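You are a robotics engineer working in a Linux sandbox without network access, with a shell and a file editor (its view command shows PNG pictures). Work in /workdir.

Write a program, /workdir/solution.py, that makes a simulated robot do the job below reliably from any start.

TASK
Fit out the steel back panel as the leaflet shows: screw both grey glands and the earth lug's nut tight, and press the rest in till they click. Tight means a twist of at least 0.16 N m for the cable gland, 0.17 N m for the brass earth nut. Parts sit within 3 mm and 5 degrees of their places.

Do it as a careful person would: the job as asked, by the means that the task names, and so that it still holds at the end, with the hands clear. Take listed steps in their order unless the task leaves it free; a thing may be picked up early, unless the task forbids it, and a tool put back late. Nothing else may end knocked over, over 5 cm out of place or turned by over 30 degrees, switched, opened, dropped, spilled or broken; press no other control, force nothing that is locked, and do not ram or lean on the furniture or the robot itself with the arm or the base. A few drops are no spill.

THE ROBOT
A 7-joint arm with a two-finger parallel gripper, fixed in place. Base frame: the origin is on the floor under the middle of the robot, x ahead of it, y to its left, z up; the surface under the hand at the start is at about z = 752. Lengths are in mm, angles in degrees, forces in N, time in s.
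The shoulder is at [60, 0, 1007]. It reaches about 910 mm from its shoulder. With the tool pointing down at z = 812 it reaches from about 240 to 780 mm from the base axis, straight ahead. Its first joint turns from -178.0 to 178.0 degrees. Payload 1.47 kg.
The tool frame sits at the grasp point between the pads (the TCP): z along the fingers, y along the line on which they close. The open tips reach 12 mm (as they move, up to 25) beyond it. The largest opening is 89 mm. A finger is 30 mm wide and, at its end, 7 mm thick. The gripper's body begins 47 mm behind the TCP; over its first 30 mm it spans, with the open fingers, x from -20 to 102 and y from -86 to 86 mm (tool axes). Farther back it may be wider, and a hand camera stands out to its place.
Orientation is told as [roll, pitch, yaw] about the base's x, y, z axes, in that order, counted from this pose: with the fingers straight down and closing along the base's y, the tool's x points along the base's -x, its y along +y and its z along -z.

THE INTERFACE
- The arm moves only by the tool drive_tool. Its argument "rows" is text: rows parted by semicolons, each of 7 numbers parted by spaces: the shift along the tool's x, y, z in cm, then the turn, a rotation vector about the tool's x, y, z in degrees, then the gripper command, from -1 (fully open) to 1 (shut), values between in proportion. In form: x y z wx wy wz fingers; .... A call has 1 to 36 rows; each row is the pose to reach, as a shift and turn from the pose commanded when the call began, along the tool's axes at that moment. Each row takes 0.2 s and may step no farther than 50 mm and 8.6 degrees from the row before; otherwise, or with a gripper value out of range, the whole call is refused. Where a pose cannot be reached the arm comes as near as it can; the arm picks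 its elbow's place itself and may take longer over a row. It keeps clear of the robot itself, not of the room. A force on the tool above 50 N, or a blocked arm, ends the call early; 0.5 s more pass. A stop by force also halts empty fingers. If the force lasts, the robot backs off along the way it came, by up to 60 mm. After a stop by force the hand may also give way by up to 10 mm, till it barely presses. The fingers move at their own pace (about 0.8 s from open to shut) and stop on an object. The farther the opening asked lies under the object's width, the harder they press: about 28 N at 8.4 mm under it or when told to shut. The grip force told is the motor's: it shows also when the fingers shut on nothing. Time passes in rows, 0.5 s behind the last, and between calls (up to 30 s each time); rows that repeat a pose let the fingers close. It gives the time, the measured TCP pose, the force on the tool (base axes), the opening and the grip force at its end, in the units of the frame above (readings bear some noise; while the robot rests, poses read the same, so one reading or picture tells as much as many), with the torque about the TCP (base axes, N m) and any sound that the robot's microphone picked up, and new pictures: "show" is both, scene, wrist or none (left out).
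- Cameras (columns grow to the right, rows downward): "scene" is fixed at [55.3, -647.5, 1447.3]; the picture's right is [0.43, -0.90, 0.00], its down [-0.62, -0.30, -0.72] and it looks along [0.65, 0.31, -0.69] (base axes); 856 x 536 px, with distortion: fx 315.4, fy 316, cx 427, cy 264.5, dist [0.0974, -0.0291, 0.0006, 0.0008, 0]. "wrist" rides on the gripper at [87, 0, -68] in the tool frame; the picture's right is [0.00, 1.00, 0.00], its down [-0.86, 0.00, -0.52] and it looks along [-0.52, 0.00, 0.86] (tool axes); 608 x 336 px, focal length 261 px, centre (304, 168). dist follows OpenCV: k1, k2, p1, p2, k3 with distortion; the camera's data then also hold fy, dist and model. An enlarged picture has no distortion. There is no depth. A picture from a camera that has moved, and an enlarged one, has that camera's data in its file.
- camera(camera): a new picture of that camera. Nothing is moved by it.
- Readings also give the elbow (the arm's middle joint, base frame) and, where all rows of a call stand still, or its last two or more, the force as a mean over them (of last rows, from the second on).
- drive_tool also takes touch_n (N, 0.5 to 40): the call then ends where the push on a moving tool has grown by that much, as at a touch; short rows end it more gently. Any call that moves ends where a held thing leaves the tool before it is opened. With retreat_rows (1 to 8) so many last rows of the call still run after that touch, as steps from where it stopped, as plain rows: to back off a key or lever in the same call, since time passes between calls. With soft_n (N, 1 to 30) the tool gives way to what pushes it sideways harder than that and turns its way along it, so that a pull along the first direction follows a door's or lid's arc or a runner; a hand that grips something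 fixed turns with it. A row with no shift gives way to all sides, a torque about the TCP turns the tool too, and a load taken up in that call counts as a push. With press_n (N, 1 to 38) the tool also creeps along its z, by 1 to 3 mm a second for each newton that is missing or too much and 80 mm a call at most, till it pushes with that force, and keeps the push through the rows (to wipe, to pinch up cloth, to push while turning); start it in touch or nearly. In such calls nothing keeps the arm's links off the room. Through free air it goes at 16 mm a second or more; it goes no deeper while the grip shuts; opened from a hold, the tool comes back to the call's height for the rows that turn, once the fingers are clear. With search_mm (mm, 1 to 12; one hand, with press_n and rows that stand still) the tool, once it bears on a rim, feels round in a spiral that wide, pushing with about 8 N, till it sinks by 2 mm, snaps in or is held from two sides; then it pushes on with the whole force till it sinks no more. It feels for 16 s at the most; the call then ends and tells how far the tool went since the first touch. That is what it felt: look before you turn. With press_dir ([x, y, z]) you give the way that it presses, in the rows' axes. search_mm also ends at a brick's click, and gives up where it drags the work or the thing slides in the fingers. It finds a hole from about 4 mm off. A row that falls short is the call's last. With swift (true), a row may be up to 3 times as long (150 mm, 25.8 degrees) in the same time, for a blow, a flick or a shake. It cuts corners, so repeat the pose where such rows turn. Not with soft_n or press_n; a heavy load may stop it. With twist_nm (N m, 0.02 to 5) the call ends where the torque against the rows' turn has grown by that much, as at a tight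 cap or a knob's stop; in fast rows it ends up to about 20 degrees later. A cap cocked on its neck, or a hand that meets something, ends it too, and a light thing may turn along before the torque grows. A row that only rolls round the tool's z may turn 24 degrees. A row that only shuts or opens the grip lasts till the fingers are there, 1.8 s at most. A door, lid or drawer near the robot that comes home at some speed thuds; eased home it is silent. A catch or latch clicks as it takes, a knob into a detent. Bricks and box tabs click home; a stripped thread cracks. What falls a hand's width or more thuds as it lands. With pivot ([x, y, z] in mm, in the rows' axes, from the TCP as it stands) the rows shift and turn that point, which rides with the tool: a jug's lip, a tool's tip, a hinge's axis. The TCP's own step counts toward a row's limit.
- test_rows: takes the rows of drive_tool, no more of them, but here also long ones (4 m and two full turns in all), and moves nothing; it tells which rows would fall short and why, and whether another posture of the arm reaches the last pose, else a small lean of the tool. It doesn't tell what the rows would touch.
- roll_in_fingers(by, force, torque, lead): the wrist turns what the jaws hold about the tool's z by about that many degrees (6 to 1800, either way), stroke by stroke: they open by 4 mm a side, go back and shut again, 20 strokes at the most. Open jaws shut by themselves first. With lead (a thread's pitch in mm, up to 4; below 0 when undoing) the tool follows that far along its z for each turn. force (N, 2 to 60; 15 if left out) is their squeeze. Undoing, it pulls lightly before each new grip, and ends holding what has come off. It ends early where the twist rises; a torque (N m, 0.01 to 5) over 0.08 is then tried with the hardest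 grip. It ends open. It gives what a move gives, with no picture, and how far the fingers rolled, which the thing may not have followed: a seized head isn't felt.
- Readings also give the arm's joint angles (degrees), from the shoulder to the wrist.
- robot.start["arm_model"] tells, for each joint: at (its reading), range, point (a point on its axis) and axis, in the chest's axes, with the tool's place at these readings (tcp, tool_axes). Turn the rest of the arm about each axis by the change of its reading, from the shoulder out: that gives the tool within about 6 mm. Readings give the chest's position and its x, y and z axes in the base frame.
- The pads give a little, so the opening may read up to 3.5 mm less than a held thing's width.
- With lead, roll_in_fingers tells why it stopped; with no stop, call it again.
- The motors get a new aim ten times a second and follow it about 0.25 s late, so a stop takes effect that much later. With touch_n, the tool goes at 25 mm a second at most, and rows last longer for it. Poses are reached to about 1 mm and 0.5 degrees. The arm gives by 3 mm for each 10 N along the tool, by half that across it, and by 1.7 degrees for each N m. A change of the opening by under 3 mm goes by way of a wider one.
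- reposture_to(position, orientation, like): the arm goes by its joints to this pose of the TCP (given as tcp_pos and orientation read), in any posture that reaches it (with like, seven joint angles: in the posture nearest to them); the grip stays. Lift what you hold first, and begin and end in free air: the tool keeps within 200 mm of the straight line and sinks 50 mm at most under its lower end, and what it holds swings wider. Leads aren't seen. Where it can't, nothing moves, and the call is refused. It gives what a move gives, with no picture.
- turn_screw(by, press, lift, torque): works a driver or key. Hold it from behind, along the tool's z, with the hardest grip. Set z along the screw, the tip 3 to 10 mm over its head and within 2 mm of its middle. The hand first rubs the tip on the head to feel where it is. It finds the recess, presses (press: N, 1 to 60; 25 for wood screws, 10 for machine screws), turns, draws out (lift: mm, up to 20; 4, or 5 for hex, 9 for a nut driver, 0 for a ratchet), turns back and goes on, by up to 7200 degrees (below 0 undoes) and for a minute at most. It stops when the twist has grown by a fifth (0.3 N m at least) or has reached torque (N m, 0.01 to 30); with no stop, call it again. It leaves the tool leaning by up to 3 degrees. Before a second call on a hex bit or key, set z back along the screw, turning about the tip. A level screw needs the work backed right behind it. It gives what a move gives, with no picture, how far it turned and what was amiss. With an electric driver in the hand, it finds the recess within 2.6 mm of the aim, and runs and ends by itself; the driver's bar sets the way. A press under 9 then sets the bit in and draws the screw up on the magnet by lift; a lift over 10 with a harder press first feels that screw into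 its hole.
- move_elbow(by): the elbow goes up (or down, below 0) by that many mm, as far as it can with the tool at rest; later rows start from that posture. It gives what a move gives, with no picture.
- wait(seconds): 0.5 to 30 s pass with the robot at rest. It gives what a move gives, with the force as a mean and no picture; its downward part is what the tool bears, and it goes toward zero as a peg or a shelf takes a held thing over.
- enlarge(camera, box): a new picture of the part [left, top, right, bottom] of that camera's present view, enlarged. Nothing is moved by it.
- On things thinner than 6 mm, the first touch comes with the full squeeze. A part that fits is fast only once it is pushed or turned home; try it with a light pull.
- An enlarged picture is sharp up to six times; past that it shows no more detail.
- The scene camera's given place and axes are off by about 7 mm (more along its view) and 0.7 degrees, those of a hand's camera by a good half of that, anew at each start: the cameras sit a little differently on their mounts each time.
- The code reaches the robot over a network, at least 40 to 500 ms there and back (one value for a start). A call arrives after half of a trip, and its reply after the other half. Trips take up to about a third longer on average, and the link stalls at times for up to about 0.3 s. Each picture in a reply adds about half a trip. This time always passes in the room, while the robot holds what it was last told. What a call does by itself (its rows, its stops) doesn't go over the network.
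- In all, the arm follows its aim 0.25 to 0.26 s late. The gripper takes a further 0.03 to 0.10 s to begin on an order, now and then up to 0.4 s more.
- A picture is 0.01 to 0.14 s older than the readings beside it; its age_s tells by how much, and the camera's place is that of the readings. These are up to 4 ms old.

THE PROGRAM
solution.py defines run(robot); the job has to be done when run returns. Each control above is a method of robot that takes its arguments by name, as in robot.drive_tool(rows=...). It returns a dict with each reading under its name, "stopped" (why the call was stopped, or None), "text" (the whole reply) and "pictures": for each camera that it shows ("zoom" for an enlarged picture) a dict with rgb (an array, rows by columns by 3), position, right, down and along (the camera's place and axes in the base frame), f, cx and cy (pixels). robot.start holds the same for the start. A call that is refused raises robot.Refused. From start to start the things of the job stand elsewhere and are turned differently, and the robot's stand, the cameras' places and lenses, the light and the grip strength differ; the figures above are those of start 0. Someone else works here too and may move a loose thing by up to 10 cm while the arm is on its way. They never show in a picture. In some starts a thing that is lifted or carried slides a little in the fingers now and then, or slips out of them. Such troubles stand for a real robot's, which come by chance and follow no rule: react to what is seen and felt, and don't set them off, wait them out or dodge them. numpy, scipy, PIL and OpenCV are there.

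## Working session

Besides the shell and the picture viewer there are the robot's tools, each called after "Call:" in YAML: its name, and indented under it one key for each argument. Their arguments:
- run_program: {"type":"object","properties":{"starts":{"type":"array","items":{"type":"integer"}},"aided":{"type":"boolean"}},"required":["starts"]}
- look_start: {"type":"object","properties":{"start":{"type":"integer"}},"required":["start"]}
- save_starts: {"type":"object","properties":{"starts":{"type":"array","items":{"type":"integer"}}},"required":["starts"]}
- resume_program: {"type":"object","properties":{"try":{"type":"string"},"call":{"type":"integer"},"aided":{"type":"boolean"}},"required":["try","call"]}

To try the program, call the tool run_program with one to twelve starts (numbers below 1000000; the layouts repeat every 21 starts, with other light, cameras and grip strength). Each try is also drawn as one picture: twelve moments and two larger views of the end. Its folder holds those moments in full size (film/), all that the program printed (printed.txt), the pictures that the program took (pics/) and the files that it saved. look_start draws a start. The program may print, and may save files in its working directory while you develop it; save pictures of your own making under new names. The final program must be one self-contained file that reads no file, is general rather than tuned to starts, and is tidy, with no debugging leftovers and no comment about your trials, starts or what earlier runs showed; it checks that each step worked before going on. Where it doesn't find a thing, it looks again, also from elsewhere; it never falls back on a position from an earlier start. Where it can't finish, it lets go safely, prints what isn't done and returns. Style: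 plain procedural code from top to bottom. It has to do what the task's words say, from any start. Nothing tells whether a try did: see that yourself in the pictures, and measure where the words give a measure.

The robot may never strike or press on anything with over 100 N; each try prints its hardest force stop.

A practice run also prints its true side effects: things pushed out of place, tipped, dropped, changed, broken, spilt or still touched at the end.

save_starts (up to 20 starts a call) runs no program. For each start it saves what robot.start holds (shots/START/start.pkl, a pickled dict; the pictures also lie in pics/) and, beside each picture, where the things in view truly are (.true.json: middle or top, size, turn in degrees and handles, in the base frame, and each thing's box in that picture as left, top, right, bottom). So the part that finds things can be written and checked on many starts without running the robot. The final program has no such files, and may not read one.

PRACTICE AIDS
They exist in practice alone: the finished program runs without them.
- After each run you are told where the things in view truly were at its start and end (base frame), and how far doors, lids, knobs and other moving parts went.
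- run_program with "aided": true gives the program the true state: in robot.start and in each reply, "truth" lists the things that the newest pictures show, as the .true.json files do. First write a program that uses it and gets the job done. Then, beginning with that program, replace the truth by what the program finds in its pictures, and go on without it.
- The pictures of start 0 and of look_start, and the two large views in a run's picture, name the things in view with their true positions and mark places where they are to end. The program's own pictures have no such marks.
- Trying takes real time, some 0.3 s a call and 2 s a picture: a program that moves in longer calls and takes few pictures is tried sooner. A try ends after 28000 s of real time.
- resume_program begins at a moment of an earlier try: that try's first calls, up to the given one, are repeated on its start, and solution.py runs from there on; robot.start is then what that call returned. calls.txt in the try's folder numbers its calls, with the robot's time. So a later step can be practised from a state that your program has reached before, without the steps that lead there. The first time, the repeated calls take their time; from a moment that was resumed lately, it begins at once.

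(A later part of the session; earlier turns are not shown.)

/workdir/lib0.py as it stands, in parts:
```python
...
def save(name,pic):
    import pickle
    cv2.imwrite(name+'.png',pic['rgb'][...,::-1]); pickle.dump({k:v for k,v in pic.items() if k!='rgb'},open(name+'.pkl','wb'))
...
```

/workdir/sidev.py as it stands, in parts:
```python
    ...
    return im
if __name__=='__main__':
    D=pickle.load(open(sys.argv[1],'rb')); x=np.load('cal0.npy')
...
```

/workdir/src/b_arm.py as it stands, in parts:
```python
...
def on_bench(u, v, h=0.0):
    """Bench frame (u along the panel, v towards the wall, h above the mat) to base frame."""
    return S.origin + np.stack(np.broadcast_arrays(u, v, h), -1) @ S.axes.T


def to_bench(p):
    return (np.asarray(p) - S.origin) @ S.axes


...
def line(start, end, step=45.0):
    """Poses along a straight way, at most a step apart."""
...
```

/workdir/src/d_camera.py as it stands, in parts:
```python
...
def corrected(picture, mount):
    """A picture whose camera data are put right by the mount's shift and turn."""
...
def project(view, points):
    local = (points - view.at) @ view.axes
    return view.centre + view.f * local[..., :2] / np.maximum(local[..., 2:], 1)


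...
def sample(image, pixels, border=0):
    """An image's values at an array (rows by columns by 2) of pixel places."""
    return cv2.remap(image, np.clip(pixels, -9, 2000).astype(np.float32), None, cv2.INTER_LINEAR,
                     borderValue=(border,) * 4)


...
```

Call:
run_program:
  starts: [0,1,2,3,4,5,6,7,8,9]
  aided: true

```text
start 0: the program ran to its end; ended at 80 s after 55 calls; force stops 0; side effects: none; picture: runs/016_start0/film.png
truly, at the start (base frame, mm): earth lug middle [570.0, -83.0, 767.0], turned -90.0 degrees; rubber buffer middle [574.0, 610.0, 750.0], turned -172.0 degrees; rubber buffer middle [295.0, 516.0, 750.0], turned -77.0 degrees; rubber buffer middle [656.0, 485.0, 750.0], turned 167.0 degrees; rubber buffer middle [298.0, 567.0, 750.0], turned 2.0 degrees; stepped grommet middle [614.0, 308.0, 755.0], turned -106.0 degrees; stepped grommet middle [456.0, 647.0, 752.0], turned 127.0 degrees; stepped grommet middle [472.0, 421.0, 764.0], turned -169.0 degrees; cable clip middle [315.0, 159.0, 751.0], turned 51.0 degrees; cable clip middle [316.0, -185.0, 751.0], turned 45.0 degrees; cable clip middle [613.0, -109.0, 751.0], turned -1.0 degrees; vent grille middle [298.0, 337.0, 748.0], turned -64.0 degrees; green signal lamp middle [301.0, -16.0, 754.0], turned -25.0 degrees; red signal lamp middle [611.0, 97.0, 754.0], turned -141.0 degrees; cable gland middle [617.0, -156.0, 758.0], turned -99.0 degrees; cable gland middle [769.0, -112.0, 758.0], turned -24.0 degrees
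truly, at the end (base frame, mm): earth lug middle [570.0, -83.0, 767.0], turned -90.0 degrees; rubber buffer middle [574.0, 610.0, 750.0], turned -172.0 degrees; rubber buffer middle [295.0, 516.0, 750.0], turned -77.0 degrees; rubber buffer middle [656.0, 485.0, 750.0], turned 167.0 degrees; rubber buffer middle [298.0, 567.0, 750.0], turned 2.0 degrees; stepped grommet middle [614.0, 308.0, 755.0], turned -106.0 degrees; stepped grommet middle [456.0, 647.0, 752.0], turned 127.0 degrees; stepped grommet middle [472.0, 421.0, 764.0], turned -169.0 degrees; cable clip middle [315.0, 159.0, 751.0], turned 51.0 degrees; cable clip middle [316.0, -185.0, 751.0], turned 45.0 degrees; cable clip middle [613.0, -109.0, 751.0], turned -1.0 degrees; vent grille middle [298.0, 337.0, 748.0], turned -64.0 degrees; green signal lamp middle [301.0, -16.0, 754.0], turned -25.0 degrees; red signal lamp middle [611.0, 97.0, 754.0], turned -141.0 degrees; cable gland middle [617.0, -156.0, 758.0], turned -99.0 degrees; cable gland middle [769.0, -112.0, 758.0], turned -24.0 degrees
True [-2.21  0.08 -3.2  -0.12 -0.33  0.05] [474.92 199.93 739.34] 179.96
travel True [ 0.6 -0.  -0.2] [ 76.  15.   0.  74. -18.  82.  79.] [ 73.  15.   4.  75. -19.  82.  80.] None
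travel True [-0.   0.9  0. ] [ 61.   3.   0.  96. -22.  57.  73.] [ 54.   3.   7.  96. -22.  57.  74.] None
done 78.5

start 1: the program ran to its end; ended at 80 s after 55 calls; force stops 0; side effects: none; picture: runs/016_start1/film.png
truly, at the start (base frame, mm): earth lug middle [709.0, 168.0, 767.0], turned -45.0 degrees; rubber buffer middle [157.0, 329.0, 750.0], turned 75.0 degrees; rubber buffer middle [136.0, 594.0, 750.0], turned 133.0 degrees; rubber buffer middle [377.0, 686.0, 750.0], turned -172.0 degrees; rubber buffer middle [190.0, 425.0, 758.0], turned 16.0 degrees; stepped grommet middle [494.0, 479.0, 752.0], turned 108.0 degrees; stepped grommet middle [431.0, 528.0, 752.0], turned 25.0 degrees; stepped grommet middle [225.0, 322.0, 752.0], turned 71.0 degrees; cable clip middle [818.0, 35.0, 751.0], turned 169.0 degrees; cable clip middle [782.0, 229.0, 751.0], turned 120.0 degrees; cable clip middle [605.0, -84.0, 751.0], turned 173.0 degrees; vent grille middle [265.0, 598.0, 757.0], turned -45.0 degrees; green signal lamp middle [545.0, -42.0, 754.0], turned -144.0 degrees; red signal lamp middle [677.0, -120.0, 754.0], turned -177.0 degrees; cable gland middle [481.0, 23.0, 758.0], turned 21.0 degrees; cable gland middle [354.0, 141.0, 758.0], turned -135.0 degrees
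truly, at the end (base frame, mm): earth lug middle [709.0, 168.0, 767.0], turned -45.0 degrees; rubber buffer middle [157.0, 329.0, 750.0], turned 75.0 degrees; rubber buffer middle [136.0, 594.0, 750.0], turned 133.0 degrees; rubber buffer middle [377.0, 686.0, 750.0], turned -172.0 degrees; rubber buffer middle [190.0, 425.0, 758.0], turned 16.0 degrees; stepped grommet middle [494.0, 479.0, 752.0], turned 108.0 degrees; stepped grommet middle [431.0, 528.0, 752.0], turned 25.0 degrees; stepped grommet middle [225.0, 322.0, 752.0], turned 71.0 degrees; cable clip middle [818.0, 35.0, 751.0], turned 169.0 degrees; cable clip middle [782.0, 229.0, 751.0], turned 120.0 degrees; cable clip middle [605.0, -84.0, 751.0], turned 173.0 degrees; vent grille middle [265.0, 598.0, 757.0], turned -45.0 degrees; green signal lamp middle [545.0, -42.0, 754.0], turned -144.0 degrees; red signal lamp middle [677.0, -120.0, 754.0], turned -177.0 degrees; cable gland middle [481.0, 23.0, 758.0], turned 21.0 degrees; cable gland middle [354.0, 141.0, 758.0], turned -135.0 degrees
travel True [-0.2 -0.2  0.1] [ 78.  -3.   0. 108. -30.  84. 119.] [ 71.  -3.   6. 108. -29.  84. 119.] None
True [ 1.88  1.4  -4.79 -0.13 -0.   -0.18] [441.08 299.61 740.13] 225.03
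travel True [ 0.2 -0.2 -0.5] [101. -16.   0. 109. -14.  78.  57.] [ 96. -16.   3. 109. -13.  78.  57.] None
travel True [ 0.3 -0.2 -0.3] [-18.   3.   0.  88.  15.  81. -65.] [-12.   3.  -6.  88.  16.  82. -65.] None
travel True [-0.6 -0.   0.2] [ 83.   1.   0.  94. -12.  67.  41.] [ 74.   1.   9.  94. -12.  67.  42.] None
travel True [-0.2 -0.  -0.1] [ 73.  -6.   0. 114. -18.  35.  42.] [ 68.  -6.   5. 114. -17.  34.  42.] None
done 78.7

start 2: the program ran to its end; ended at 55 s after 55 calls; force stops 0; side effects: none; picture: runs/016_start2/film.png
truly, at the start (base frame, mm): earth lug middle [620.0, -283.0, 767.0], turned -90.0 degrees; rubber buffer middle [334.0, 244.0, 750.0], turned 73.0 degrees; rubber buffer middle [413.0, 223.0, 757.0], turned 124.0 degrees; rubber buffer middle [704.0, 246.0, 750.0], turned 80.0 degrees; rubber buffer middle [600.0, 458.0, 750.0], turned 37.0 degrees; stepped grommet middle [352.0, 172.0, 752.0], turned 97.0 degrees; stepped grommet middle [696.0, 16.0, 752.0], turned -110.0 degrees; stepped grommet middle [370.0, 305.0, 752.0], turned 141.0 degrees; cable clip middle [379.0, -450.0, 751.0], turned 96.0 degrees; cable clip middle [360.0, -356.0, 751.0], turned 127.0 degrees; cable clip middle [367.0, -66.0, 751.0], turned 157.0 degrees; vent grille middle [610.0, 335.0, 757.0], turned -90.0 degrees; green signal lamp middle [656.0, -170.0, 754.0], turned -42.0 degrees; red signal lamp middle [703.0, -408.0, 754.0], turned -126.0 degrees; cable gland middle [717.0, -345.0, 758.0], turned 119.0 degrees; cable gland middle [347.0, -193.0, 758.0], turned 65.0 degrees
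truly, at the end (base frame, mm): earth lug middle [620.0, -283.0, 767.0], turned -90.0 degrees; rubber buffer middle [334.0, 244.0, 750.0], turned 73.0 degrees; rubber buffer middle [413.0, 223.0, 757.0], turned 124.0 degrees; rubber buffer middle [704.0, 246.0, 750.0], turned 80.0 degrees; rubber buffer middle [600.0, 458.0, 750.0], turned 37.0 degrees; stepped grommet middle [352.0, 172.0, 752.0], turned 97.0 degrees; stepped grommet middle [696.0, 16.0, 752.0], turned -110.0 degrees; stepped grommet middle [370.0, 305.0, 752.0], turned 141.0 degrees; cable clip middle [379.0, -450.0, 751.0], turned 96.0 degrees; cable clip middle [360.0, -356.0, 751.0], turned 127.0 degrees; cable clip middle [367.0, -66.0, 751.0], turned 157.0 degrees; vent grille middle [610.0, 335.0, 757.0], turned -90.0 degrees; green signal lamp middle [656.0, -170.0, 754.0], turned -42.0 degrees; red signal lamp middle [703.0, -408.0, 754.0], turned -126.0 degrees; cable gland middle [717.0, -345.0, 758.0], turned 119.0 degrees; cable gland middle [347.0, -193.0, 758.0], turned 65.0 degrees
travel True [-0.3  0.4  0.1] [ -41.    1.    0.  103.   28.   88. -125.] [ -34.    1.   -7.  103.   28.   88. -125.] None
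travel True [-0.   0.2  0.1] [ 40.   0.   0. 104. -28.  88. 125.] [  9.   0.  30. 104. -28.  88. 125.] None
True [-3.72  1.49 -6.11 -0.01 -0.09 -0.25] [525.63  -1.04 739.84] 179.94
travel True [-0.3  0.4  0.1] [-44.   2.   0.  94.  14.  66. -49.] [-52.   2.   8.  94.  13.  66. -48.] None
travel True [0.  0.2 0. ] [ 44.   2.   0.  94. -14.  66.  49.] [ 34.   2.  10.  95. -14.  66.  49.] None
travel True [ 0.4 -0.2  0.3] [ 33.  -5.   0. 113. -21.  35.  50.] [ 28.  -5.   4. 113. -20.  35.  49.] None
done 54.9

start 3: the program ran to its end; ended at 50 s after 53 calls; force stops 0; side effects: none; picture: runs/016_start3/film.png
truly, at the start (base frame, mm): earth lug middle [519.0, -390.0, 767.0], turned -89.0 degrees; rubber buffer middle [253.0, 13.0, 750.0], turned 119.0 degrees; rubber buffer middle [297.0, 353.0, 750.0], turned -133.0 degrees; rubber buffer middle [574.0, 350.0, 750.0], turned -7.0 degrees; rubber buffer middle [578.0, 109.0, 750.0], turned 85.0 degrees; stepped grommet middle [274.0, -62.0, 752.0], turned -74.0 degrees; stepped grommet middle [486.0, 354.0, 752.0], turned -145.0 degrees; stepped grommet middle [252.0, 142.0, 752.0], turned 70.0 degrees; cable clip middle [252.0, -236.0, 751.0], turned 170.0 degrees; cable clip middle [643.0, -397.0, 751.0], turned -139.0 degrees; cable clip middle [266.0, -133.0, 751.0], turned 157.0 degrees; vent grille middle [621.0, 214.0, 748.0], turned 99.0 degrees; green signal lamp middle [540.0, -320.0, 759.0], turned -79.0 degrees; red signal lamp middle [588.0, -517.0, 754.0], turned -78.0 degrees; cable gland middle [248.0, -447.0, 758.0], turned 54.0 degrees; cable gland middle [445.0, -544.0, 753.0], turned 18.0 degrees
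truly, at the end (base frame, mm): earth lug middle [519.0, -390.0, 767.0], turned -89.0 degrees; rubber buffer middle [253.0, 13.0, 750.0], turned 119.0 degrees; rubber buffer middle [297.0, 353.0, 750.0], turned -133.0 degrees; rubber buffer middle [574.0, 350.0, 750.0], turned -7.0 degrees; rubber buffer middle [578.0, 109.0, 750.0], turned 85.0 degrees; stepped grommet middle [274.0, -62.0, 752.0], turned -74.0 degrees; stepped grommet middle [486.0, 354.0, 752.0], turned -145.0 degrees; stepped grommet middle [252.0, 142.0, 752.0], turned 70.0 degrees; cable clip middle [252.0, -236.0, 751.0], turned 170.0 degrees; cable clip middle [643.0, -397.0, 751.0], turned -139.0 degrees; cable clip middle [266.0, -133.0, 751.0], turned 157.0 degrees; vent grille middle [621.0, 214.0, 748.0], turned 99.0 degrees; green signal lamp middle [540.0, -320.0, 759.0], turned -79.0 degrees; red signal lamp middle [588.0, -517.0, 754.0], turned -78.0 degrees; cable gland middle [248.0, -447.0, 758.0], turned 54.0 degrees; cable gland middle [445.0, -544.0, 753.0], turned 18.0 degrees
travel True [ 0.4  0.1 -0.1] [ -57.    3.    0.   98.   24.   98. -138.] [ -52.    3.   -5.   98.   24.   98. -138.] None
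travel False [ 91.1 191.5   7.9] [-70. -91.   0. 171.  48.  81. -69.] [ 39. -26.  -1. 128. -29.  90. 122.] None
True [ 4.13  0.97  2.85 -0.33  0.09 -0.05] [ 425.28 -100.63  740.09] 180.03
travel True [-0.2  0.   0.1] [-78.   4.   0.  86.  16.  86. -79.] [-70.   4.  -8.  86.  17.  86. -79.] None
travel True [-0.  -0.3  0.1] [ 30.  -3.   0. 103. -11.  55.  35.] [ 37.  -3.  -7. 103. -12.  55.  36.] None
travel True [-0.3 -0.5 -0. ] [-11.  -3.   0. 101.   4.  61. -13.] [ -1.  -4. -10. 101.   3.  61. -12.] None
travel True [-0.3 -0.4  0.4] [-45.  -2.   0. 107.  22.  44. -61.] [-38.  -2.  -7. 107.  22.  44. -61.] None
done 49.8

start 4: the program ran to its end; ended at 56 s after 55 calls; force stops 0; side effects: none; picture: runs/016_start4/film.png
truly, at the start (base frame, mm): earth lug middle [620.0, -233.0, 767.0], turned -90.0 degrees; rubber buffer middle [353.0, 86.0, 750.0], turned 169.0 degrees; rubber buffer middle [343.0, 207.0, 750.0], turned -72.0 degrees; rubber buffer middle [369.0, 497.0, 750.0], turned 110.0 degrees; rubber buffer middle [530.0, 488.0, 750.0], turned -94.0 degrees; stepped grommet middle [574.0, 503.0, 752.0], turned 180.0 degrees; stepped grommet middle [341.0, 277.0, 752.0], turned 124.0 degrees; stepped grommet middle [607.0, 382.0, 755.0], turned 123.0 degrees; cable clip middle [374.0, -326.0, 748.0], turned 128.0 degrees; cable clip middle [381.0, -188.0, 751.0], turned 135.0 degrees; cable clip middle [474.0, -385.0, 751.0], turned 61.0 degrees; vent grille middle [751.0, 322.0, 748.0], turned 67.0 degrees; green signal lamp middle [708.0, -303.0, 754.0], turned -66.0 degrees; red signal lamp middle [355.0, 44.0, 754.0], turned -122.0 degrees; cable gland middle [672.0, 7.0, 758.0], turned 16.0 degrees; cable gland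 middle [588.0, -385.0, 753.0], turned -9.0 degrees
truly, at the end (base frame, mm): earth lug middle [620.0, -233.0, 767.0], turned -90.0 degrees; rubber buffer middle [353.0, 86.0, 750.0], turned 169.0 degrees; rubber buffer middle [343.0, 207.0, 750.0], turned -72.0 degrees; rubber buffer middle [369.0, 497.0, 750.0], turned 110.0 degrees; rubber buffer middle [530.0, 488.0, 750.0], turned -94.0 degrees; stepped grommet middle [574.0, 503.0, 752.0], turned 180.0 degrees; stepped grommet middle [341.0, 277.0, 752.0], turned 124.0 degrees; stepped grommet middle [607.0, 382.0, 755.0], turned 123.0 degrees; cable clip middle [374.0, -326.0, 748.0], turned 128.0 degrees; cable clip middle [381.0, -188.0, 751.0], turned 135.0 degrees; cable clip middle [474.0, -385.0, 751.0], turned 61.0 degrees; vent grille middle [751.0, 322.0, 748.0], turned 67.0 degrees; green signal lamp middle [708.0, -303.0, 754.0], turned -66.0 degrees; red signal lamp middle [355.0, 44.0, 754.0], turned -122.0 degrees; cable gland middle [672.0, 7.0, 758.0], turned 16.0 degrees; cable gland middle [588.0, -385.0, 753.0], turned -9.0 degrees
True [-1.63 -2.58 -0.55 -0.29  0.06  0.19] [524.99  48.94 739.47] 179.95
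travel True [-0.1  0.2  0.1] [ 65.   0.   0.  91. -15.  81.  66.] [ 60.  -0.   4.  92. -16.  81.  66.] None
travel True [0.5 0.4 0.6] [-40.   2.   0.  93.  12.  70. -43.] [-46.   2.   7.  92.  12.  70. -42.] None
travel True [0.6 0.1 0. ] [ 48.   1.   0.  96. -16.  62.  55.] [ 39.   2.   9.  96. -16.  62.  55.] None
done 55.8

start 5: the program ran to its end; ended at 72 s after 55 calls; force stops 0; side effects: none; picture: runs/016_start5/film.png
truly, at the start (base frame, mm): earth lug middle [344.0, -462.0, 767.0], turned -135.0 degrees; rubber buffer middle [518.0, 27.0, 750.0], turned 136.0 degrees; rubber buffer middle [748.0, 218.0, 750.0], turned -63.0 degrees; rubber buffer middle [388.0, -59.0, 750.0], turned 26.0 degrees; rubber buffer middle [804.0, 63.0, 750.0], turned 58.0 degrees; stepped grommet middle [543.0, 129.0, 752.0], turned 52.0 degrees; stepped grommet middle [597.0, 172.0, 752.0], turned -112.0 degrees; stepped grommet middle [697.0, 196.0, 752.0], turned 158.0 degrees; cable clip middle [205.0, -231.0, 751.0], turned -3.0 degrees; cable clip middle [187.0, -522.0, 751.0], turned -98.0 degrees; cable clip middle [391.0, -522.0, 751.0], turned -124.0 degrees; vent grille middle [774.0, -18.0, 757.0], turned -135.0 degrees; green signal lamp middle [209.0, -600.0, 754.0], turned 35.0 degrees; red signal lamp middle [359.0, -566.0, 754.0], turned -54.0 degrees; cable gland middle [576.0, -316.0, 758.0], turned -134.0 degrees; cable gland middle [33.0, -389.0, 758.0], turned 26.0 degrees
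truly, at the end (base frame, mm): earth lug middle [344.0, -462.0, 767.0], turned -135.0 degrees; rubber buffer middle [388.0, -59.0, 750.0], turned 26.0 degrees; cable clip middle [205.0, -231.0, 751.0], turned -3.0 degrees; cable clip middle [187.0, -522.0, 751.0], turned -98.0 degrees; cable clip middle [391.0, -522.0, 751.0], turned -124.0 degrees; green signal lamp middle [209.0, -600.0, 754.0], turned 35.0 degrees; red signal lamp middle [359.0, -566.0, 754.0], turned -54.0 degrees; cable gland middle [576.0, -316.0, 758.0], turned -134.0 degrees; cable gland middle [33.0, -389.0, 758.0], turned 26.0 degrees; brass earth nut middle [112.0, -481.0, 749.0], turned 169.0 degrees; grommet bin middle [389.0, -757.0, 802.0], turned -133.0 degrees
True [ 5.96  0.56  0.02 -0.44  0.06  0.21] [ 477.06 -194.46  739.29] 135.0
travel True [-0.2 -0.1  0.2] [ 28.  15.   0.  73. -16.  85.  74.] [ 24.  15.   5.  73. -18.  85.  75.] None
travel True [ 0.3 -0.2 -0.2] [-98. -37.   0. 125.  13.  82. -53.] [-94. -37.  -2. 125.  11.  82. -51.] None
travel True [-0.3  0.1 -0.3] [ 12.   3.   0.  97. -20.  58.  68.] [  7.   2.   5.  97. -20.  58.  68.] None
travel True [-0.3  0.1 -0.5] [-29.  -6.   0. 109.  -7.  47.  20.] [-22.  -6.  -6. 109.  -8.  47.  21.] None
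done 70.6

start 6: the program ran to its end; ended at 59 s after 55 calls; force stops 0; side effects: none; picture: runs/016_start6/film.png
truly, at the start (base frame, mm): earth lug middle [570.0, -133.0, 767.0], turned -90.0 degrees; rubber buffer middle [503.0, 560.0, 751.0], turned 166.0 degrees; rubber buffer middle [385.0, 567.0, 750.0], turned 70.0 degrees; rubber buffer middle [297.0, 377.0, 750.0], turned 63.0 degrees; rubber buffer middle [610.0, 404.0, 751.0], turned 98.0 degrees; stepped grommet middle [287.0, 172.0, 752.0], turned -157.0 degrees; stepped grommet middle [329.0, 102.0, 752.0], turned 29.0 degrees; stepped grommet middle [617.0, 250.0, 752.0], turned -93.0 degrees; cable clip middle [297.0, -249.0, 751.0], turned 157.0 degrees; cable clip middle [639.0, -90.0, 751.0], turned -37.0 degrees; cable clip middle [680.0, -199.0, 751.0], turned -14.0 degrees; vent grille middle [738.0, 523.0, 748.0], turned 173.0 degrees; green signal lamp middle [554.0, -264.0, 754.0], turned 52.0 degrees; red signal lamp middle [629.0, 107.0, 754.0], turned 160.0 degrees; cable gland middle [733.0, -133.0, 758.0], turned 0.0 degrees; cable gland middle [330.0, -18.0, 758.0], turned -73.0 degrees
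truly, at the end (base frame, mm): earth lug middle [570.0, -133.0, 767.0], turned -90.0 degrees; rubber buffer middle [503.0, 560.0, 751.0], turned 166.0 degrees; rubber buffer middle [385.0, 567.0, 750.0], turned 70.0 degrees; rubber buffer middle [297.0, 377.0, 750.0], turned 63.0 degrees; rubber buffer middle [610.0, 404.0, 751.0], turned 98.0 degrees; stepped grommet middle [287.0, 172.0, 752.0], turned -157.0 degrees; stepped grommet middle [329.0, 102.0, 752.0], turned 29.0 degrees; stepped grommet middle [617.0, 250.0, 752.0], turned -93.0 degrees; cable clip middle [297.0, -249.0, 751.0], turned 157.0 degrees; cable clip middle [639.0, -90.0, 751.0], turned -37.0 degrees; cable clip middle [680.0, -199.0, 751.0], turned -14.0 degrees; vent grille middle [738.0, 523.0, 748.0], turned 173.0 degrees; green signal lamp middle [554.0, -264.0, 754.0], turned 52.0 degrees; red signal lamp middle [629.0, 107.0, 754.0], turned 160.0 degrees; cable gland middle [733.0, -133.0, 758.0], turned 0.0 degrees; cable gland middle [330.0, -18.0, 758.0], turned -73.0 degrees
True [ 3.16 -0.7   4.94 -0.06 -0.    0.02] [475.83 149.23 739.62] 180.01
travel True [-0.2  0.  -0.6] [ 58.   3.   0.  95. -19.  61.  67.] [ 49.   4.   9.  94. -20.  62.  68.] None
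done 58.2

start 7: the program ran to its end; ended at 71 s after 55 calls; force stops 0; side effects: none; picture: runs/016_start7/film.png
truly, at the start (base frame, mm): earth lug middle [571.0, -136.0, 767.0], turned -98.0 degrees; rubber buffer middle [296.0, 562.0, 750.0], turned -169.0 degrees; rubber buffer middle [661.0, 416.0, 750.0], turned 94.0 degrees; rubber buffer middle [383.0, 407.0, 758.0], turned 52.0 degrees; rubber buffer middle [379.0, 599.0, 750.0], turned -49.0 degrees; stepped grommet middle [298.0, 199.0, 752.0], turned -72.0 degrees; stepped grommet middle [309.0, 261.0, 752.0], turned 70.0 degrees; stepped grommet middle [574.0, 615.0, 752.0], turned -29.0 degrees; cable clip middle [626.0, 131.0, 751.0], turned 76.0 degrees; cable clip middle [444.0, -164.0, 760.0], turned 1.0 degrees; cable clip middle [297.0, -44.0, 751.0], turned 15.0 degrees; vent grille middle [301.0, 481.0, 748.0], turned -3.0 degrees; green signal lamp middle [521.0, -335.0, 754.0], turned 134.0 degrees; red signal lamp middle [332.0, 151.0, 754.0], turned 91.0 degrees; cable gland middle [310.0, -92.0, 758.0], turned 20.0 degrees; cable gland middle [327.0, 40.0, 758.0], turned -123.0 degrees
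truly, at the end (base frame, mm): earth lug middle [571.0, -136.0, 767.0], turned -98.0 degrees; rubber buffer middle [296.0, 562.0, 750.0], turned -169.0 degrees; rubber buffer middle [661.0, 416.0, 750.0], turned 94.0 degrees; rubber buffer middle [383.0, 407.0, 758.0], turned 52.0 degrees; rubber buffer middle [379.0, 599.0, 750.0], turned -49.0 degrees; stepped grommet middle [298.0, 199.0, 752.0], turned -72.0 degrees; stepped grommet middle [309.0, 261.0, 752.0], turned 70.0 degrees; stepped grommet middle [574.0, 615.0, 752.0], turned -29.0 degrees; cable clip middle [626.0, 131.0, 751.0], turned 76.0 degrees; cable clip middle [444.0, -164.0, 760.0], turned 1.0 degrees; cable clip middle [297.0, -44.0, 751.0], turned 15.0 degrees; vent grille middle [301.0, 481.0, 748.0], turned -3.0 degrees; green signal lamp middle [521.0, -335.0, 754.0], turned 134.0 degrees; red signal lamp middle [332.0, 151.0, 754.0], turned 91.0 degrees; cable gland middle [310.0, -92.0, 758.0], turned 20.0 degrees; cable gland middle [327.0, 40.0, 758.0], turned -123.0 degrees
True [ 0.81 -3.09 -7.68  0.02  0.27  0.21] [474.52 148.84 739.56] 179.9
travel True [-0.   0.3 -0.2] [ 58.   3.   0.  94. -19.  61.  67.] [ 51.   4.   8.  94. -20.  62.  68.] None
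done 69.4

start 8: the program ran to its end; ended at 56 s after 55 calls; force stops 0; side effects: none; picture: runs/016_start8/film.png
truly, at the start (base frame, mm): earth lug middle [344.0, -533.0, 767.0], turned -135.0 degrees; rubber buffer middle [465.0, -39.0, 750.0], turned 23.0 degrees; rubber buffer middle [626.0, 74.0, 751.0], turned -111.0 degrees; rubber buffer middle [517.0, 36.0, 750.0], turned 176.0 degrees; rubber buffer middle [725.0, 75.0, 750.0], turned -58.0 degrees; stepped grommet middle [552.0, 79.0, 752.0], turned 124.0 degrees; stepped grommet middle [875.0, 20.0, 752.0], turned -96.0 degrees; stepped grommet middle [786.0, -62.0, 757.0], turned -171.0 degrees; cable clip middle [274.0, -245.0, 751.0], turned -11.0 degrees; cable clip middle [57.0, -506.0, 751.0], turned 43.0 degrees; cable clip middle [139.0, -358.0, 751.0], turned 130.0 degrees; vent grille middle [723.0, -230.0, 751.0], turned -147.0 degrees; green signal lamp middle [294.0, -392.0, 759.0], turned -59.0 degrees; red signal lamp middle [327.0, -181.0, 754.0], turned -180.0 degrees; cable gland middle [275.0, -517.0, 766.0], turned 143.0 degrees; cable gland middle [438.0, -648.0, 758.0], turned -73.0 degrees
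truly, at the end (base frame, mm): earth lug middle [344.0, -533.0, 767.0], turned -135.0 degrees; rubber buffer middle [465.0, -39.0, 750.0], turned 23.0 degrees; rubber buffer middle [626.0, 74.0, 751.0], turned -111.0 degrees; rubber buffer middle [517.0, 36.0, 750.0], turned 176.0 degrees; rubber buffer middle [725.0, 75.0, 750.0], turned -58.0 degrees; stepped grommet middle [552.0, 79.0, 752.0], turned 124.0 degrees; stepped grommet middle [875.0, 20.0, 752.0], turned -96.0 degrees; stepped grommet middle [786.0, -62.0, 757.0], turned -171.0 degrees; cable clip middle [274.0, -245.0, 751.0], turned -11.0 degrees; cable clip middle [57.0, -506.0, 751.0], turned 43.0 degrees; cable clip middle [139.0, -358.0, 751.0], turned 130.0 degrees; vent grille middle [723.0, -230.0, 751.0], turned -147.0 degrees; green signal lamp middle [294.0, -392.0, 759.0], turned -59.0 degrees; red signal lamp middle [327.0, -181.0, 754.0], turned -180.0 degrees; cable gland middle [275.0, -517.0, 766.0], turned 143.0 degrees; cable gland middle [438.0, -648.0, 758.0], turned -73.0 degrees
travel True [ 0.6 -0.1  0.5] [ -72.   -8.    0.  113.   31.   81. -114.] [ -66.   -8.   -5.  113.   30.   81. -114.] None
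True [-2.39  0.29 -0.49 -0.26  0.08  0.41] [ 477.5  -263.97  739.5 ] 134.9
travel True [-0.3  0.3 -0.3] [  6.   0.   0. 100. -19.  55.  62.] [-14.   0.  20. 100. -20.  55.  62.] None
done 55.6

start 9: the program ran to its end; ended at 51 s after 55 calls; force stops 0; side effects: none; picture: runs/016_start9/film.png
truly, at the start (base frame, mm): earth lug middle [670.0, -83.0, 767.0], turned -90.0 degrees; rubber buffer middle [709.0, 427.0, 751.0], turned 17.0 degrees; rubber buffer middle [659.0, 526.0, 753.0], turned 139.0 degrees; rubber buffer middle [735.0, 264.0, 751.0], turned -59.0 degrees; rubber buffer middle [435.0, 350.0, 750.0], turned -74.0 degrees; stepped grommet middle [424.0, 570.0, 752.0], turned 9.0 degrees; stepped grommet middle [449.0, 642.0, 752.0], turned -171.0 degrees; stepped grommet middle [436.0, 248.0, 752.0], turned -94.0 degrees; cable clip middle [720.0, -32.0, 751.0], turned -175.0 degrees; cable clip middle [484.0, -21.0, 751.0], turned 0.0 degrees; cable clip middle [439.0, -53.0, 752.0], turned 130.0 degrees; vent grille middle [798.0, 445.0, 748.0], turned -133.0 degrees; green signal lamp middle [382.0, -124.0, 754.0], turned -72.0 degrees; red signal lamp middle [395.0, -189.0, 754.0], turned 26.0 degrees; cable gland middle [407.0, 142.0, 758.0], turned 23.0 degrees; cable gland middle [401.0, 75.0, 758.0], turned 142.0 degrees
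truly, at the end (base frame, mm): earth lug middle [670.0, -83.0, 767.0], turned -90.0 degrees; rubber buffer middle [709.0, 427.0, 751.0], turned 17.0 degrees; rubber buffer middle [659.0, 526.0, 753.0], turned 139.0 degrees; rubber buffer middle [735.0, 264.0, 751.0], turned -59.0 degrees; rubber buffer middle [435.0, 350.0, 750.0], turned -74.0 degrees; stepped grommet middle [424.0, 570.0, 752.0], turned 9.0 degrees; stepped grommet middle [449.0, 642.0, 752.0], turned -171.0 degrees; stepped grommet middle [436.0, 248.0, 752.0], turned -94.0 degrees; cable clip middle [720.0, -32.0, 751.0], turned -175.0 degrees; cable clip middle [484.0, -21.0, 751.0], turned 0.0 degrees; cable clip middle [439.0, -53.0, 752.0], turned 130.0 degrees; vent grille middle [798.0, 445.0, 748.0], turned -133.0 degrees; green signal lamp middle [382.0, -124.0, 754.0], turned -72.0 degrees; red signal lamp middle [395.0, -189.0, 754.0], turned 26.0 degrees; cable gland middle [407.0, 142.0, 758.0], turned 23.0 degrees; cable gland middle [401.0, 75.0, 758.0], turned 142.0 degrees
travel True [-0.1  0.2  0.2] [ 52.  52.   0.  25. -28. 117. 123.] [ 54.  53.  -6.  24. -23. 117. 121.] None
True [-4.9  -1.09 -2.1  -0.01 -0.02 -0.02] [574.85 199.73 739.27] 179.99
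travel True [-0.1 -0.4  0.2] [ 68.   8.   0.  86. -19.  70.  75.] [ 62.   8.   8.  86. -20.  70.  76.] None
travel True [-0.2  0.1  0.2] [24. -1.  0. 96. -7. 68. 26.] [-0. -1. 24. 96. -7. 68. 26.] None
travel True [-0.1  0.1 -0.4] [ 54.  -0.   0. 105. -26.  45.  73.] [ 16.  -0.  38. 105. -26.  45.  73.] None
done 50.6
```

```bash
cd /workdir
cat > dev.py <<'E'
import pickle,glob,json,sys,re
from types import SimpleNamespace
G={}
def load(files=('a_head','b_arm','c_world','d_camera','e_parts','f_survey','g_look','h_grasp')):
    import os
    for f in files:
        if os.path.exists(f'/workdir/src/{f}.py'): exec(compile(open(f'/workdir/src/{f}.py').read(),f,'exec'),G)
    return SimpleNamespace(**G)
def setup(M,d):
    import numpy as np
    S=M.S; S.mount,S.origin,S.axes=d['mount'],d['origin'],d['axes']
    S.robot=SimpleNamespace(start=d['start'])
    S.shoulder=np.array(d['start']['chest position'])+np.array(d['start']['arm_model']['point'][0])@np.array(d['start']['chest axes'])
    return [M.corrected(p,S.mount) for p in d['views']]
def survey(M,k):
    f=sorted(glob.glob(f'/workdir/runs/*_start{k}/survey.pkl'))[-1]
    d=pickle.load(open(f,'rb')); return setup(M,d)
def truth(k):
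    L=[]
    for c in ('scene','wrist'):
        for t in json.load(open(f'/workdir/shots/{k%21}/pics/000_{c}.true.json'))['things']:
            if not any(t['name']==o['name'] and t['centre']==o['centre'] for o in L): L.append(t)
    return L
E
cat > mos.py <<'E'
import dev,numpy as np,cv2,sys
M=dev.load()
def mosaic(views,h,ur=(-620,620),vr=(-270,480),step=1.0):
    u,v=np.meshgrid(np.arange(*ur,step),np.arange(vr[1],vr[0],-step))
    P=M.on_bench(u,v,h); best=np.full(u.shape,1e9); out=np.zeros(u.shape+(3,),np.uint8)
    for w in views:
        px=M.project(w,P); ok=(px[...,0]>1)&(px[...,0]<606)&(px[...,1]>1)&(px[...,1]<334)
        c=np.where(ok,np.linalg.norm((P-w.at)[...,:2],axis=-1),1e9); im=M.sample(w.rgb,px)
        m=c<best; out[m]=im[m]; best[m]=c[m]
    return out
if __name__=='__main__':
    ims=[]
    for k in map(int,sys.argv[2:]):
        im=mosaic(dev.survey(M,k),10,step=1.6); cv2.putText(im,str(k),(10,30),0,1,(255,0,0),2); ims.append(im)
    while len(ims)%2: ims.append(ims[0]*0)
    cv2.imwrite(sys.argv[1],np.vstack([np.hstack(ims[i:i+2]) for i in range(0,len(ims),2)])[...,::-1])
E
python3 mos.py viz/m.png 0 1 2 3 4 5
```

```text
(no output)
```

View /workdir/viz/m.png

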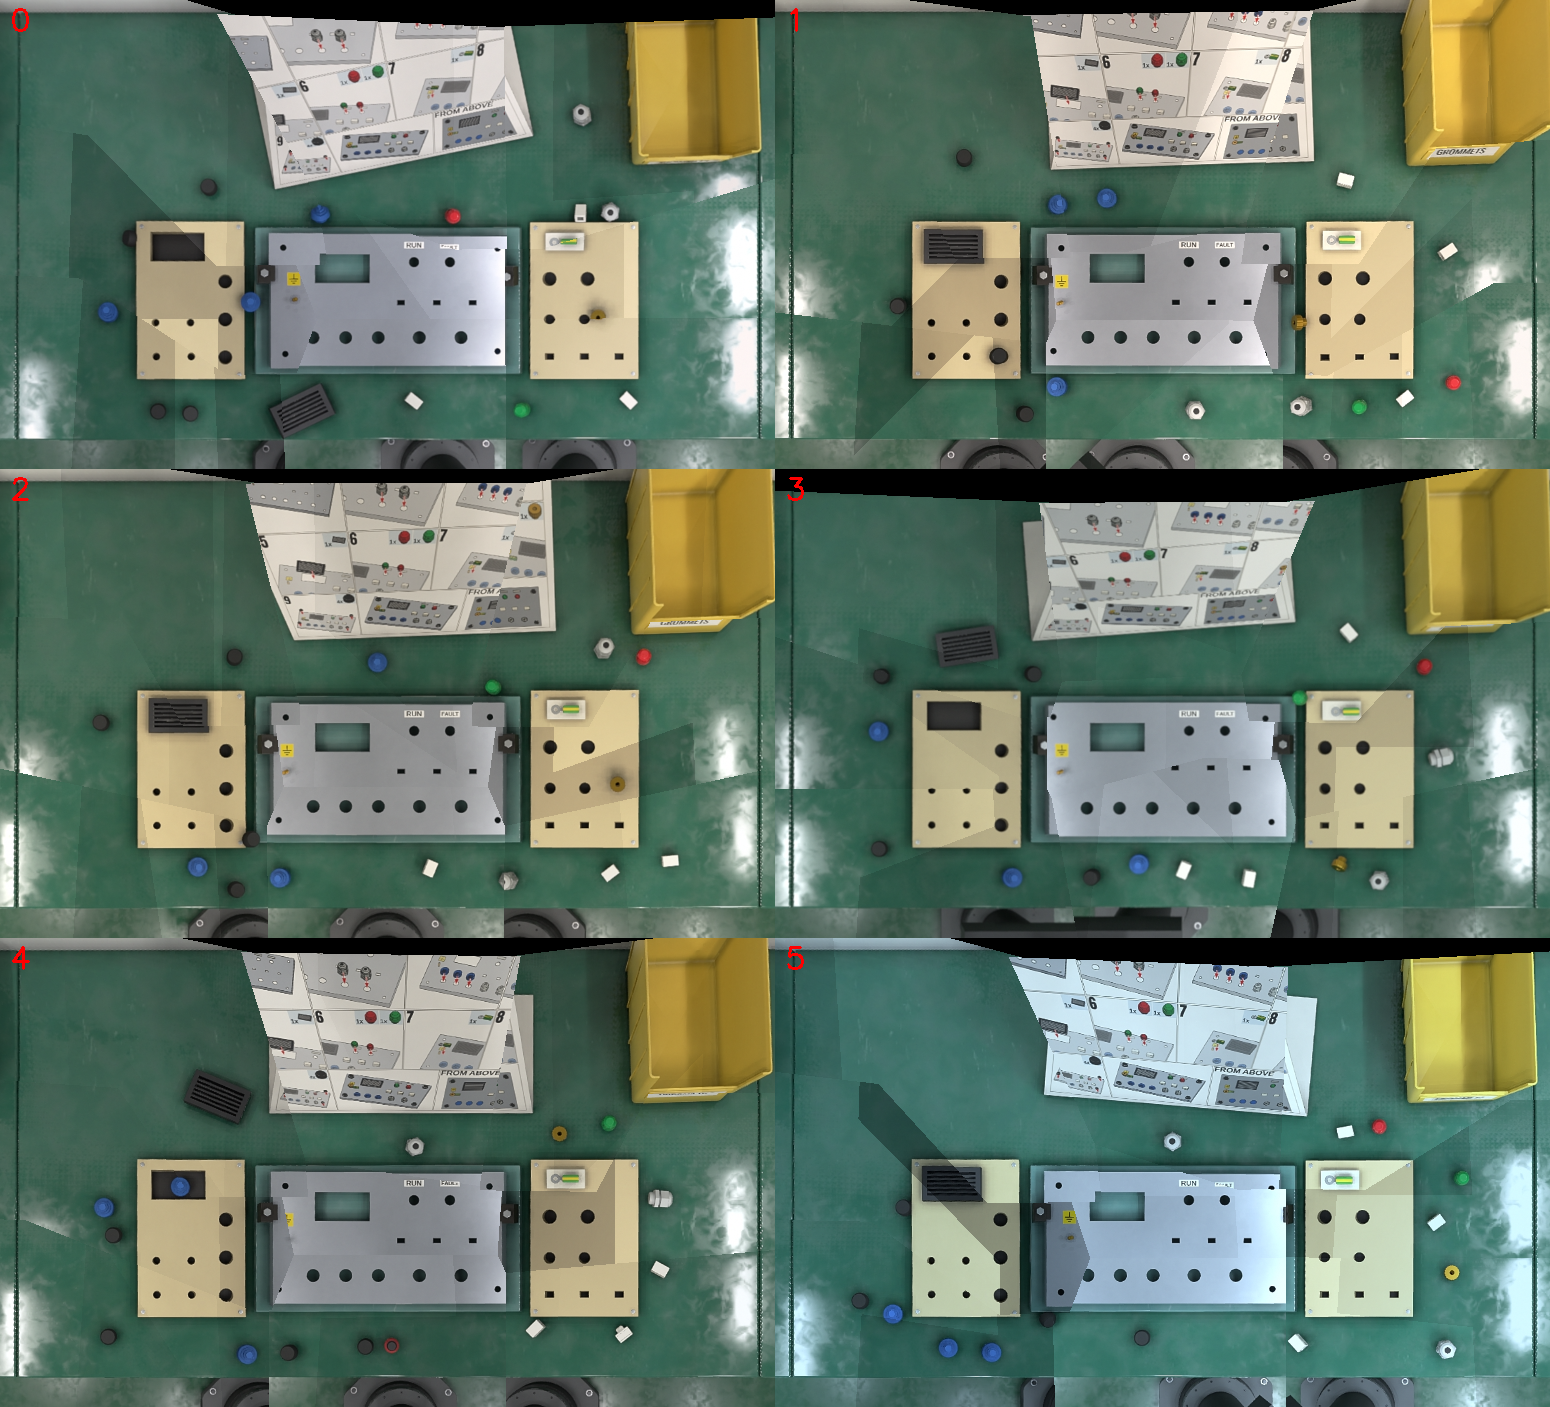

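```bash
cd /workdir && cat > m2.py <<'E'
import dev,numpy as np,cv2,sys
from mos import *
def stack(ks,h,ur,vr,step):
    u,v=np.meshgrid(np.arange(*ur,step),np.arange(vr[1],vr[0],-step)); L=[]
    for k in ks:
        views=dev.survey(M,k); P=M.on_bench(u,v,h)
        for w in views:
            px=M.project(w,P); ok=(px[...,0]>1)&(px[...,0]<606)&(px[...,1]>1)&(px[...,1]<334)
            if ok.mean()>0.3:
                im=M.sample(w.rgb,px).astype(np.float16); im[~ok]=np.nan; L.append(im)
    return np.nanmedian(np.array(L,np.float32),0).astype(np.uint8)
def grid(im,ur,vr,step,g=20):
    for u in range(int(np.ceil(ur[0]/g))*g,ur[1],g):
        x=int(round((u-ur[0])/step)); cv2.line(im,(x,0),(x,8),(255,0,0),1); cv2.putText(im,str(u),(x-12,20),0,.33,(255,255,0),1)
    for v in range(int(np.ceil(vr[0]/g))*g,vr[1],g):
        y=int(round((vr[1]-v)/step)); cv2.line(im,(0,y),(8,y),(255,0,0),1); cv2.putText(im,str(v),(10,y+3),0,.33,(255,255,0),1)
    return im
if __name__=='__main__':
    a=stack([0,2,3,4,6,7],15,(-420,-160),(-140,150),.4); b=stack([0,2,3,4,6,7],15,(160,420),(-140,150),.4)
    np.save('viz/boards.npy',np.array([a,b]))
    for im,u0 in ((a,-420),(b,160)):
        g=im.astype(float); r=g[...,0]; ply=r>0.5*(np.percentile(r,70)+np.percentile(r,3))
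        ply&=g[...,0]>g[...,2]
        n,l,s,c=cv2.connectedComponentsWithStats(ply.astype(np.uint8)); i=1+s[1:,4].argmax()
        print('board u',u0+(s[i,0]-.5)*.4,u0+(s[i,0]+s[i,2]-.5)*.4,'v',150-(s[i,1]+s[i,3]-.5)*.4,150-(s[i,1]-.5)*.4)
        n,l,s,c=cv2.connectedComponentsWithStats((l!=i).astype(np.uint8))
        for j in range(2,n):
            if s[j,4]>150: print('  hole',round(u0+c[j,0]*.4,1),round(150-c[j,1]*.4,1),round(s[j,2]*.4,1),round(s[j,3]*.4,1))
    cv2.imwrite('viz/m.png',np.hstack([grid(a,(-420,-160),(-140,150),.4),grid(b,(160,420),(-140,150),.4)])[...,::-1])
E
python3 m2.py 2>/dev/null
```

```text
board u -401.0 -229.0 v -126.19999999999999 125.4
  hole -335.1 84.8 86.0 46.4
  hole -260.2 29.8 21.6 21.6
  hole -260.1 -30.2 21.6 21.6
  hole -370.2 -35.2 11.2 11.6
  hole -315.1 -35.2 11.2 11.6
  hole -260.1 -90.2 22.0 21.6
  hole -370.2 -90.3 11.2 11.2
  hole -315.1 -90.3 11.2 11.2
board u 229.4 401.4 v -125.80000000000001 126.2
  hole 293.6 100.5 22.8 4.0
  hole 293.7 91.5 22.0 3.6
  hole 260.2 35.0 22.0 21.6
  hole 320.3 35.0 22.0 21.6
  hole 260.2 -30.0 17.6 17.2
  hole 315.2 -30.1 18.0 17.2
  hole 260.2 -90.2 13.6 9.6
  hole 315.3 -90.2 14.0 9.6
  hole 370.2 -90.2 13.6 9.6
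```

View /workdir/viz/m.png

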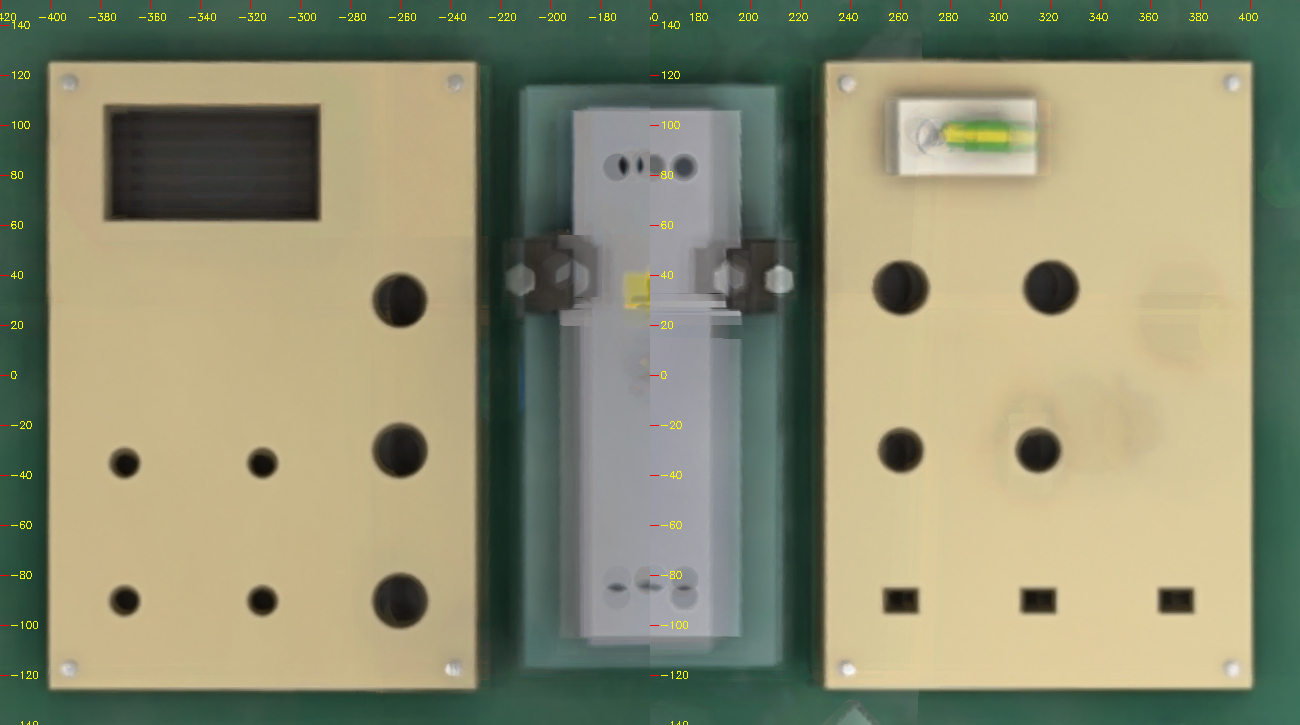

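```bash
cd /workdir
python3 - <<'E'
import dev,numpy as np,cv2
M=dev.load(); V=dev.survey(M,3)
for i,w in enumerate(V): print(i,M.to_bench(w.at).round(),end='; ')
ims=[V[i].rgb for i in (6,7,16,17,14,15)]
cv2.imwrite('viz/m.png',np.vstack([np.hstack(ims[i:i+2]) for i in range(0,6,2)])[...,::-1])
import json,glob
for k in range(20):
    for t in dev.truth(k):
        if 'bin' in t['name'] or 'leaflet' in t['name'] or 'nut' in t['name']: print(k,t['name'],t['centre'],t['size'],t['yaw'],t['tilt'])
E
```

```text
0 [-376. -131.  487.]; 1 [-376. -131.  487.]; 2 [ 37. -55. 487.]; 3 [ 37. -55. 487.]; 4 [ 385. -132.  487.]; 5 [ 384. -132.  487.]; 6 [349.  36. 487.]; 7 [349.  36. 487.]; 8 [  4.  68. 487.]; 9 [  4.  68. 487.]; 10 [-375.   68.  487.]; 11 [-375.   68.  487.]; 12 [-338.  183.  487.]; 13 [-338.  183.  487.]; 14 [ -2. 226. 487.]; 15 [ -2. 226. 487.]; 16 [267. 112. 488.]; 17 [267. 112. 488.]; 14 brass earth nut [505.0, 81.0, 755.0] [24.0, 24.0, 19.0] 176.0 10
```

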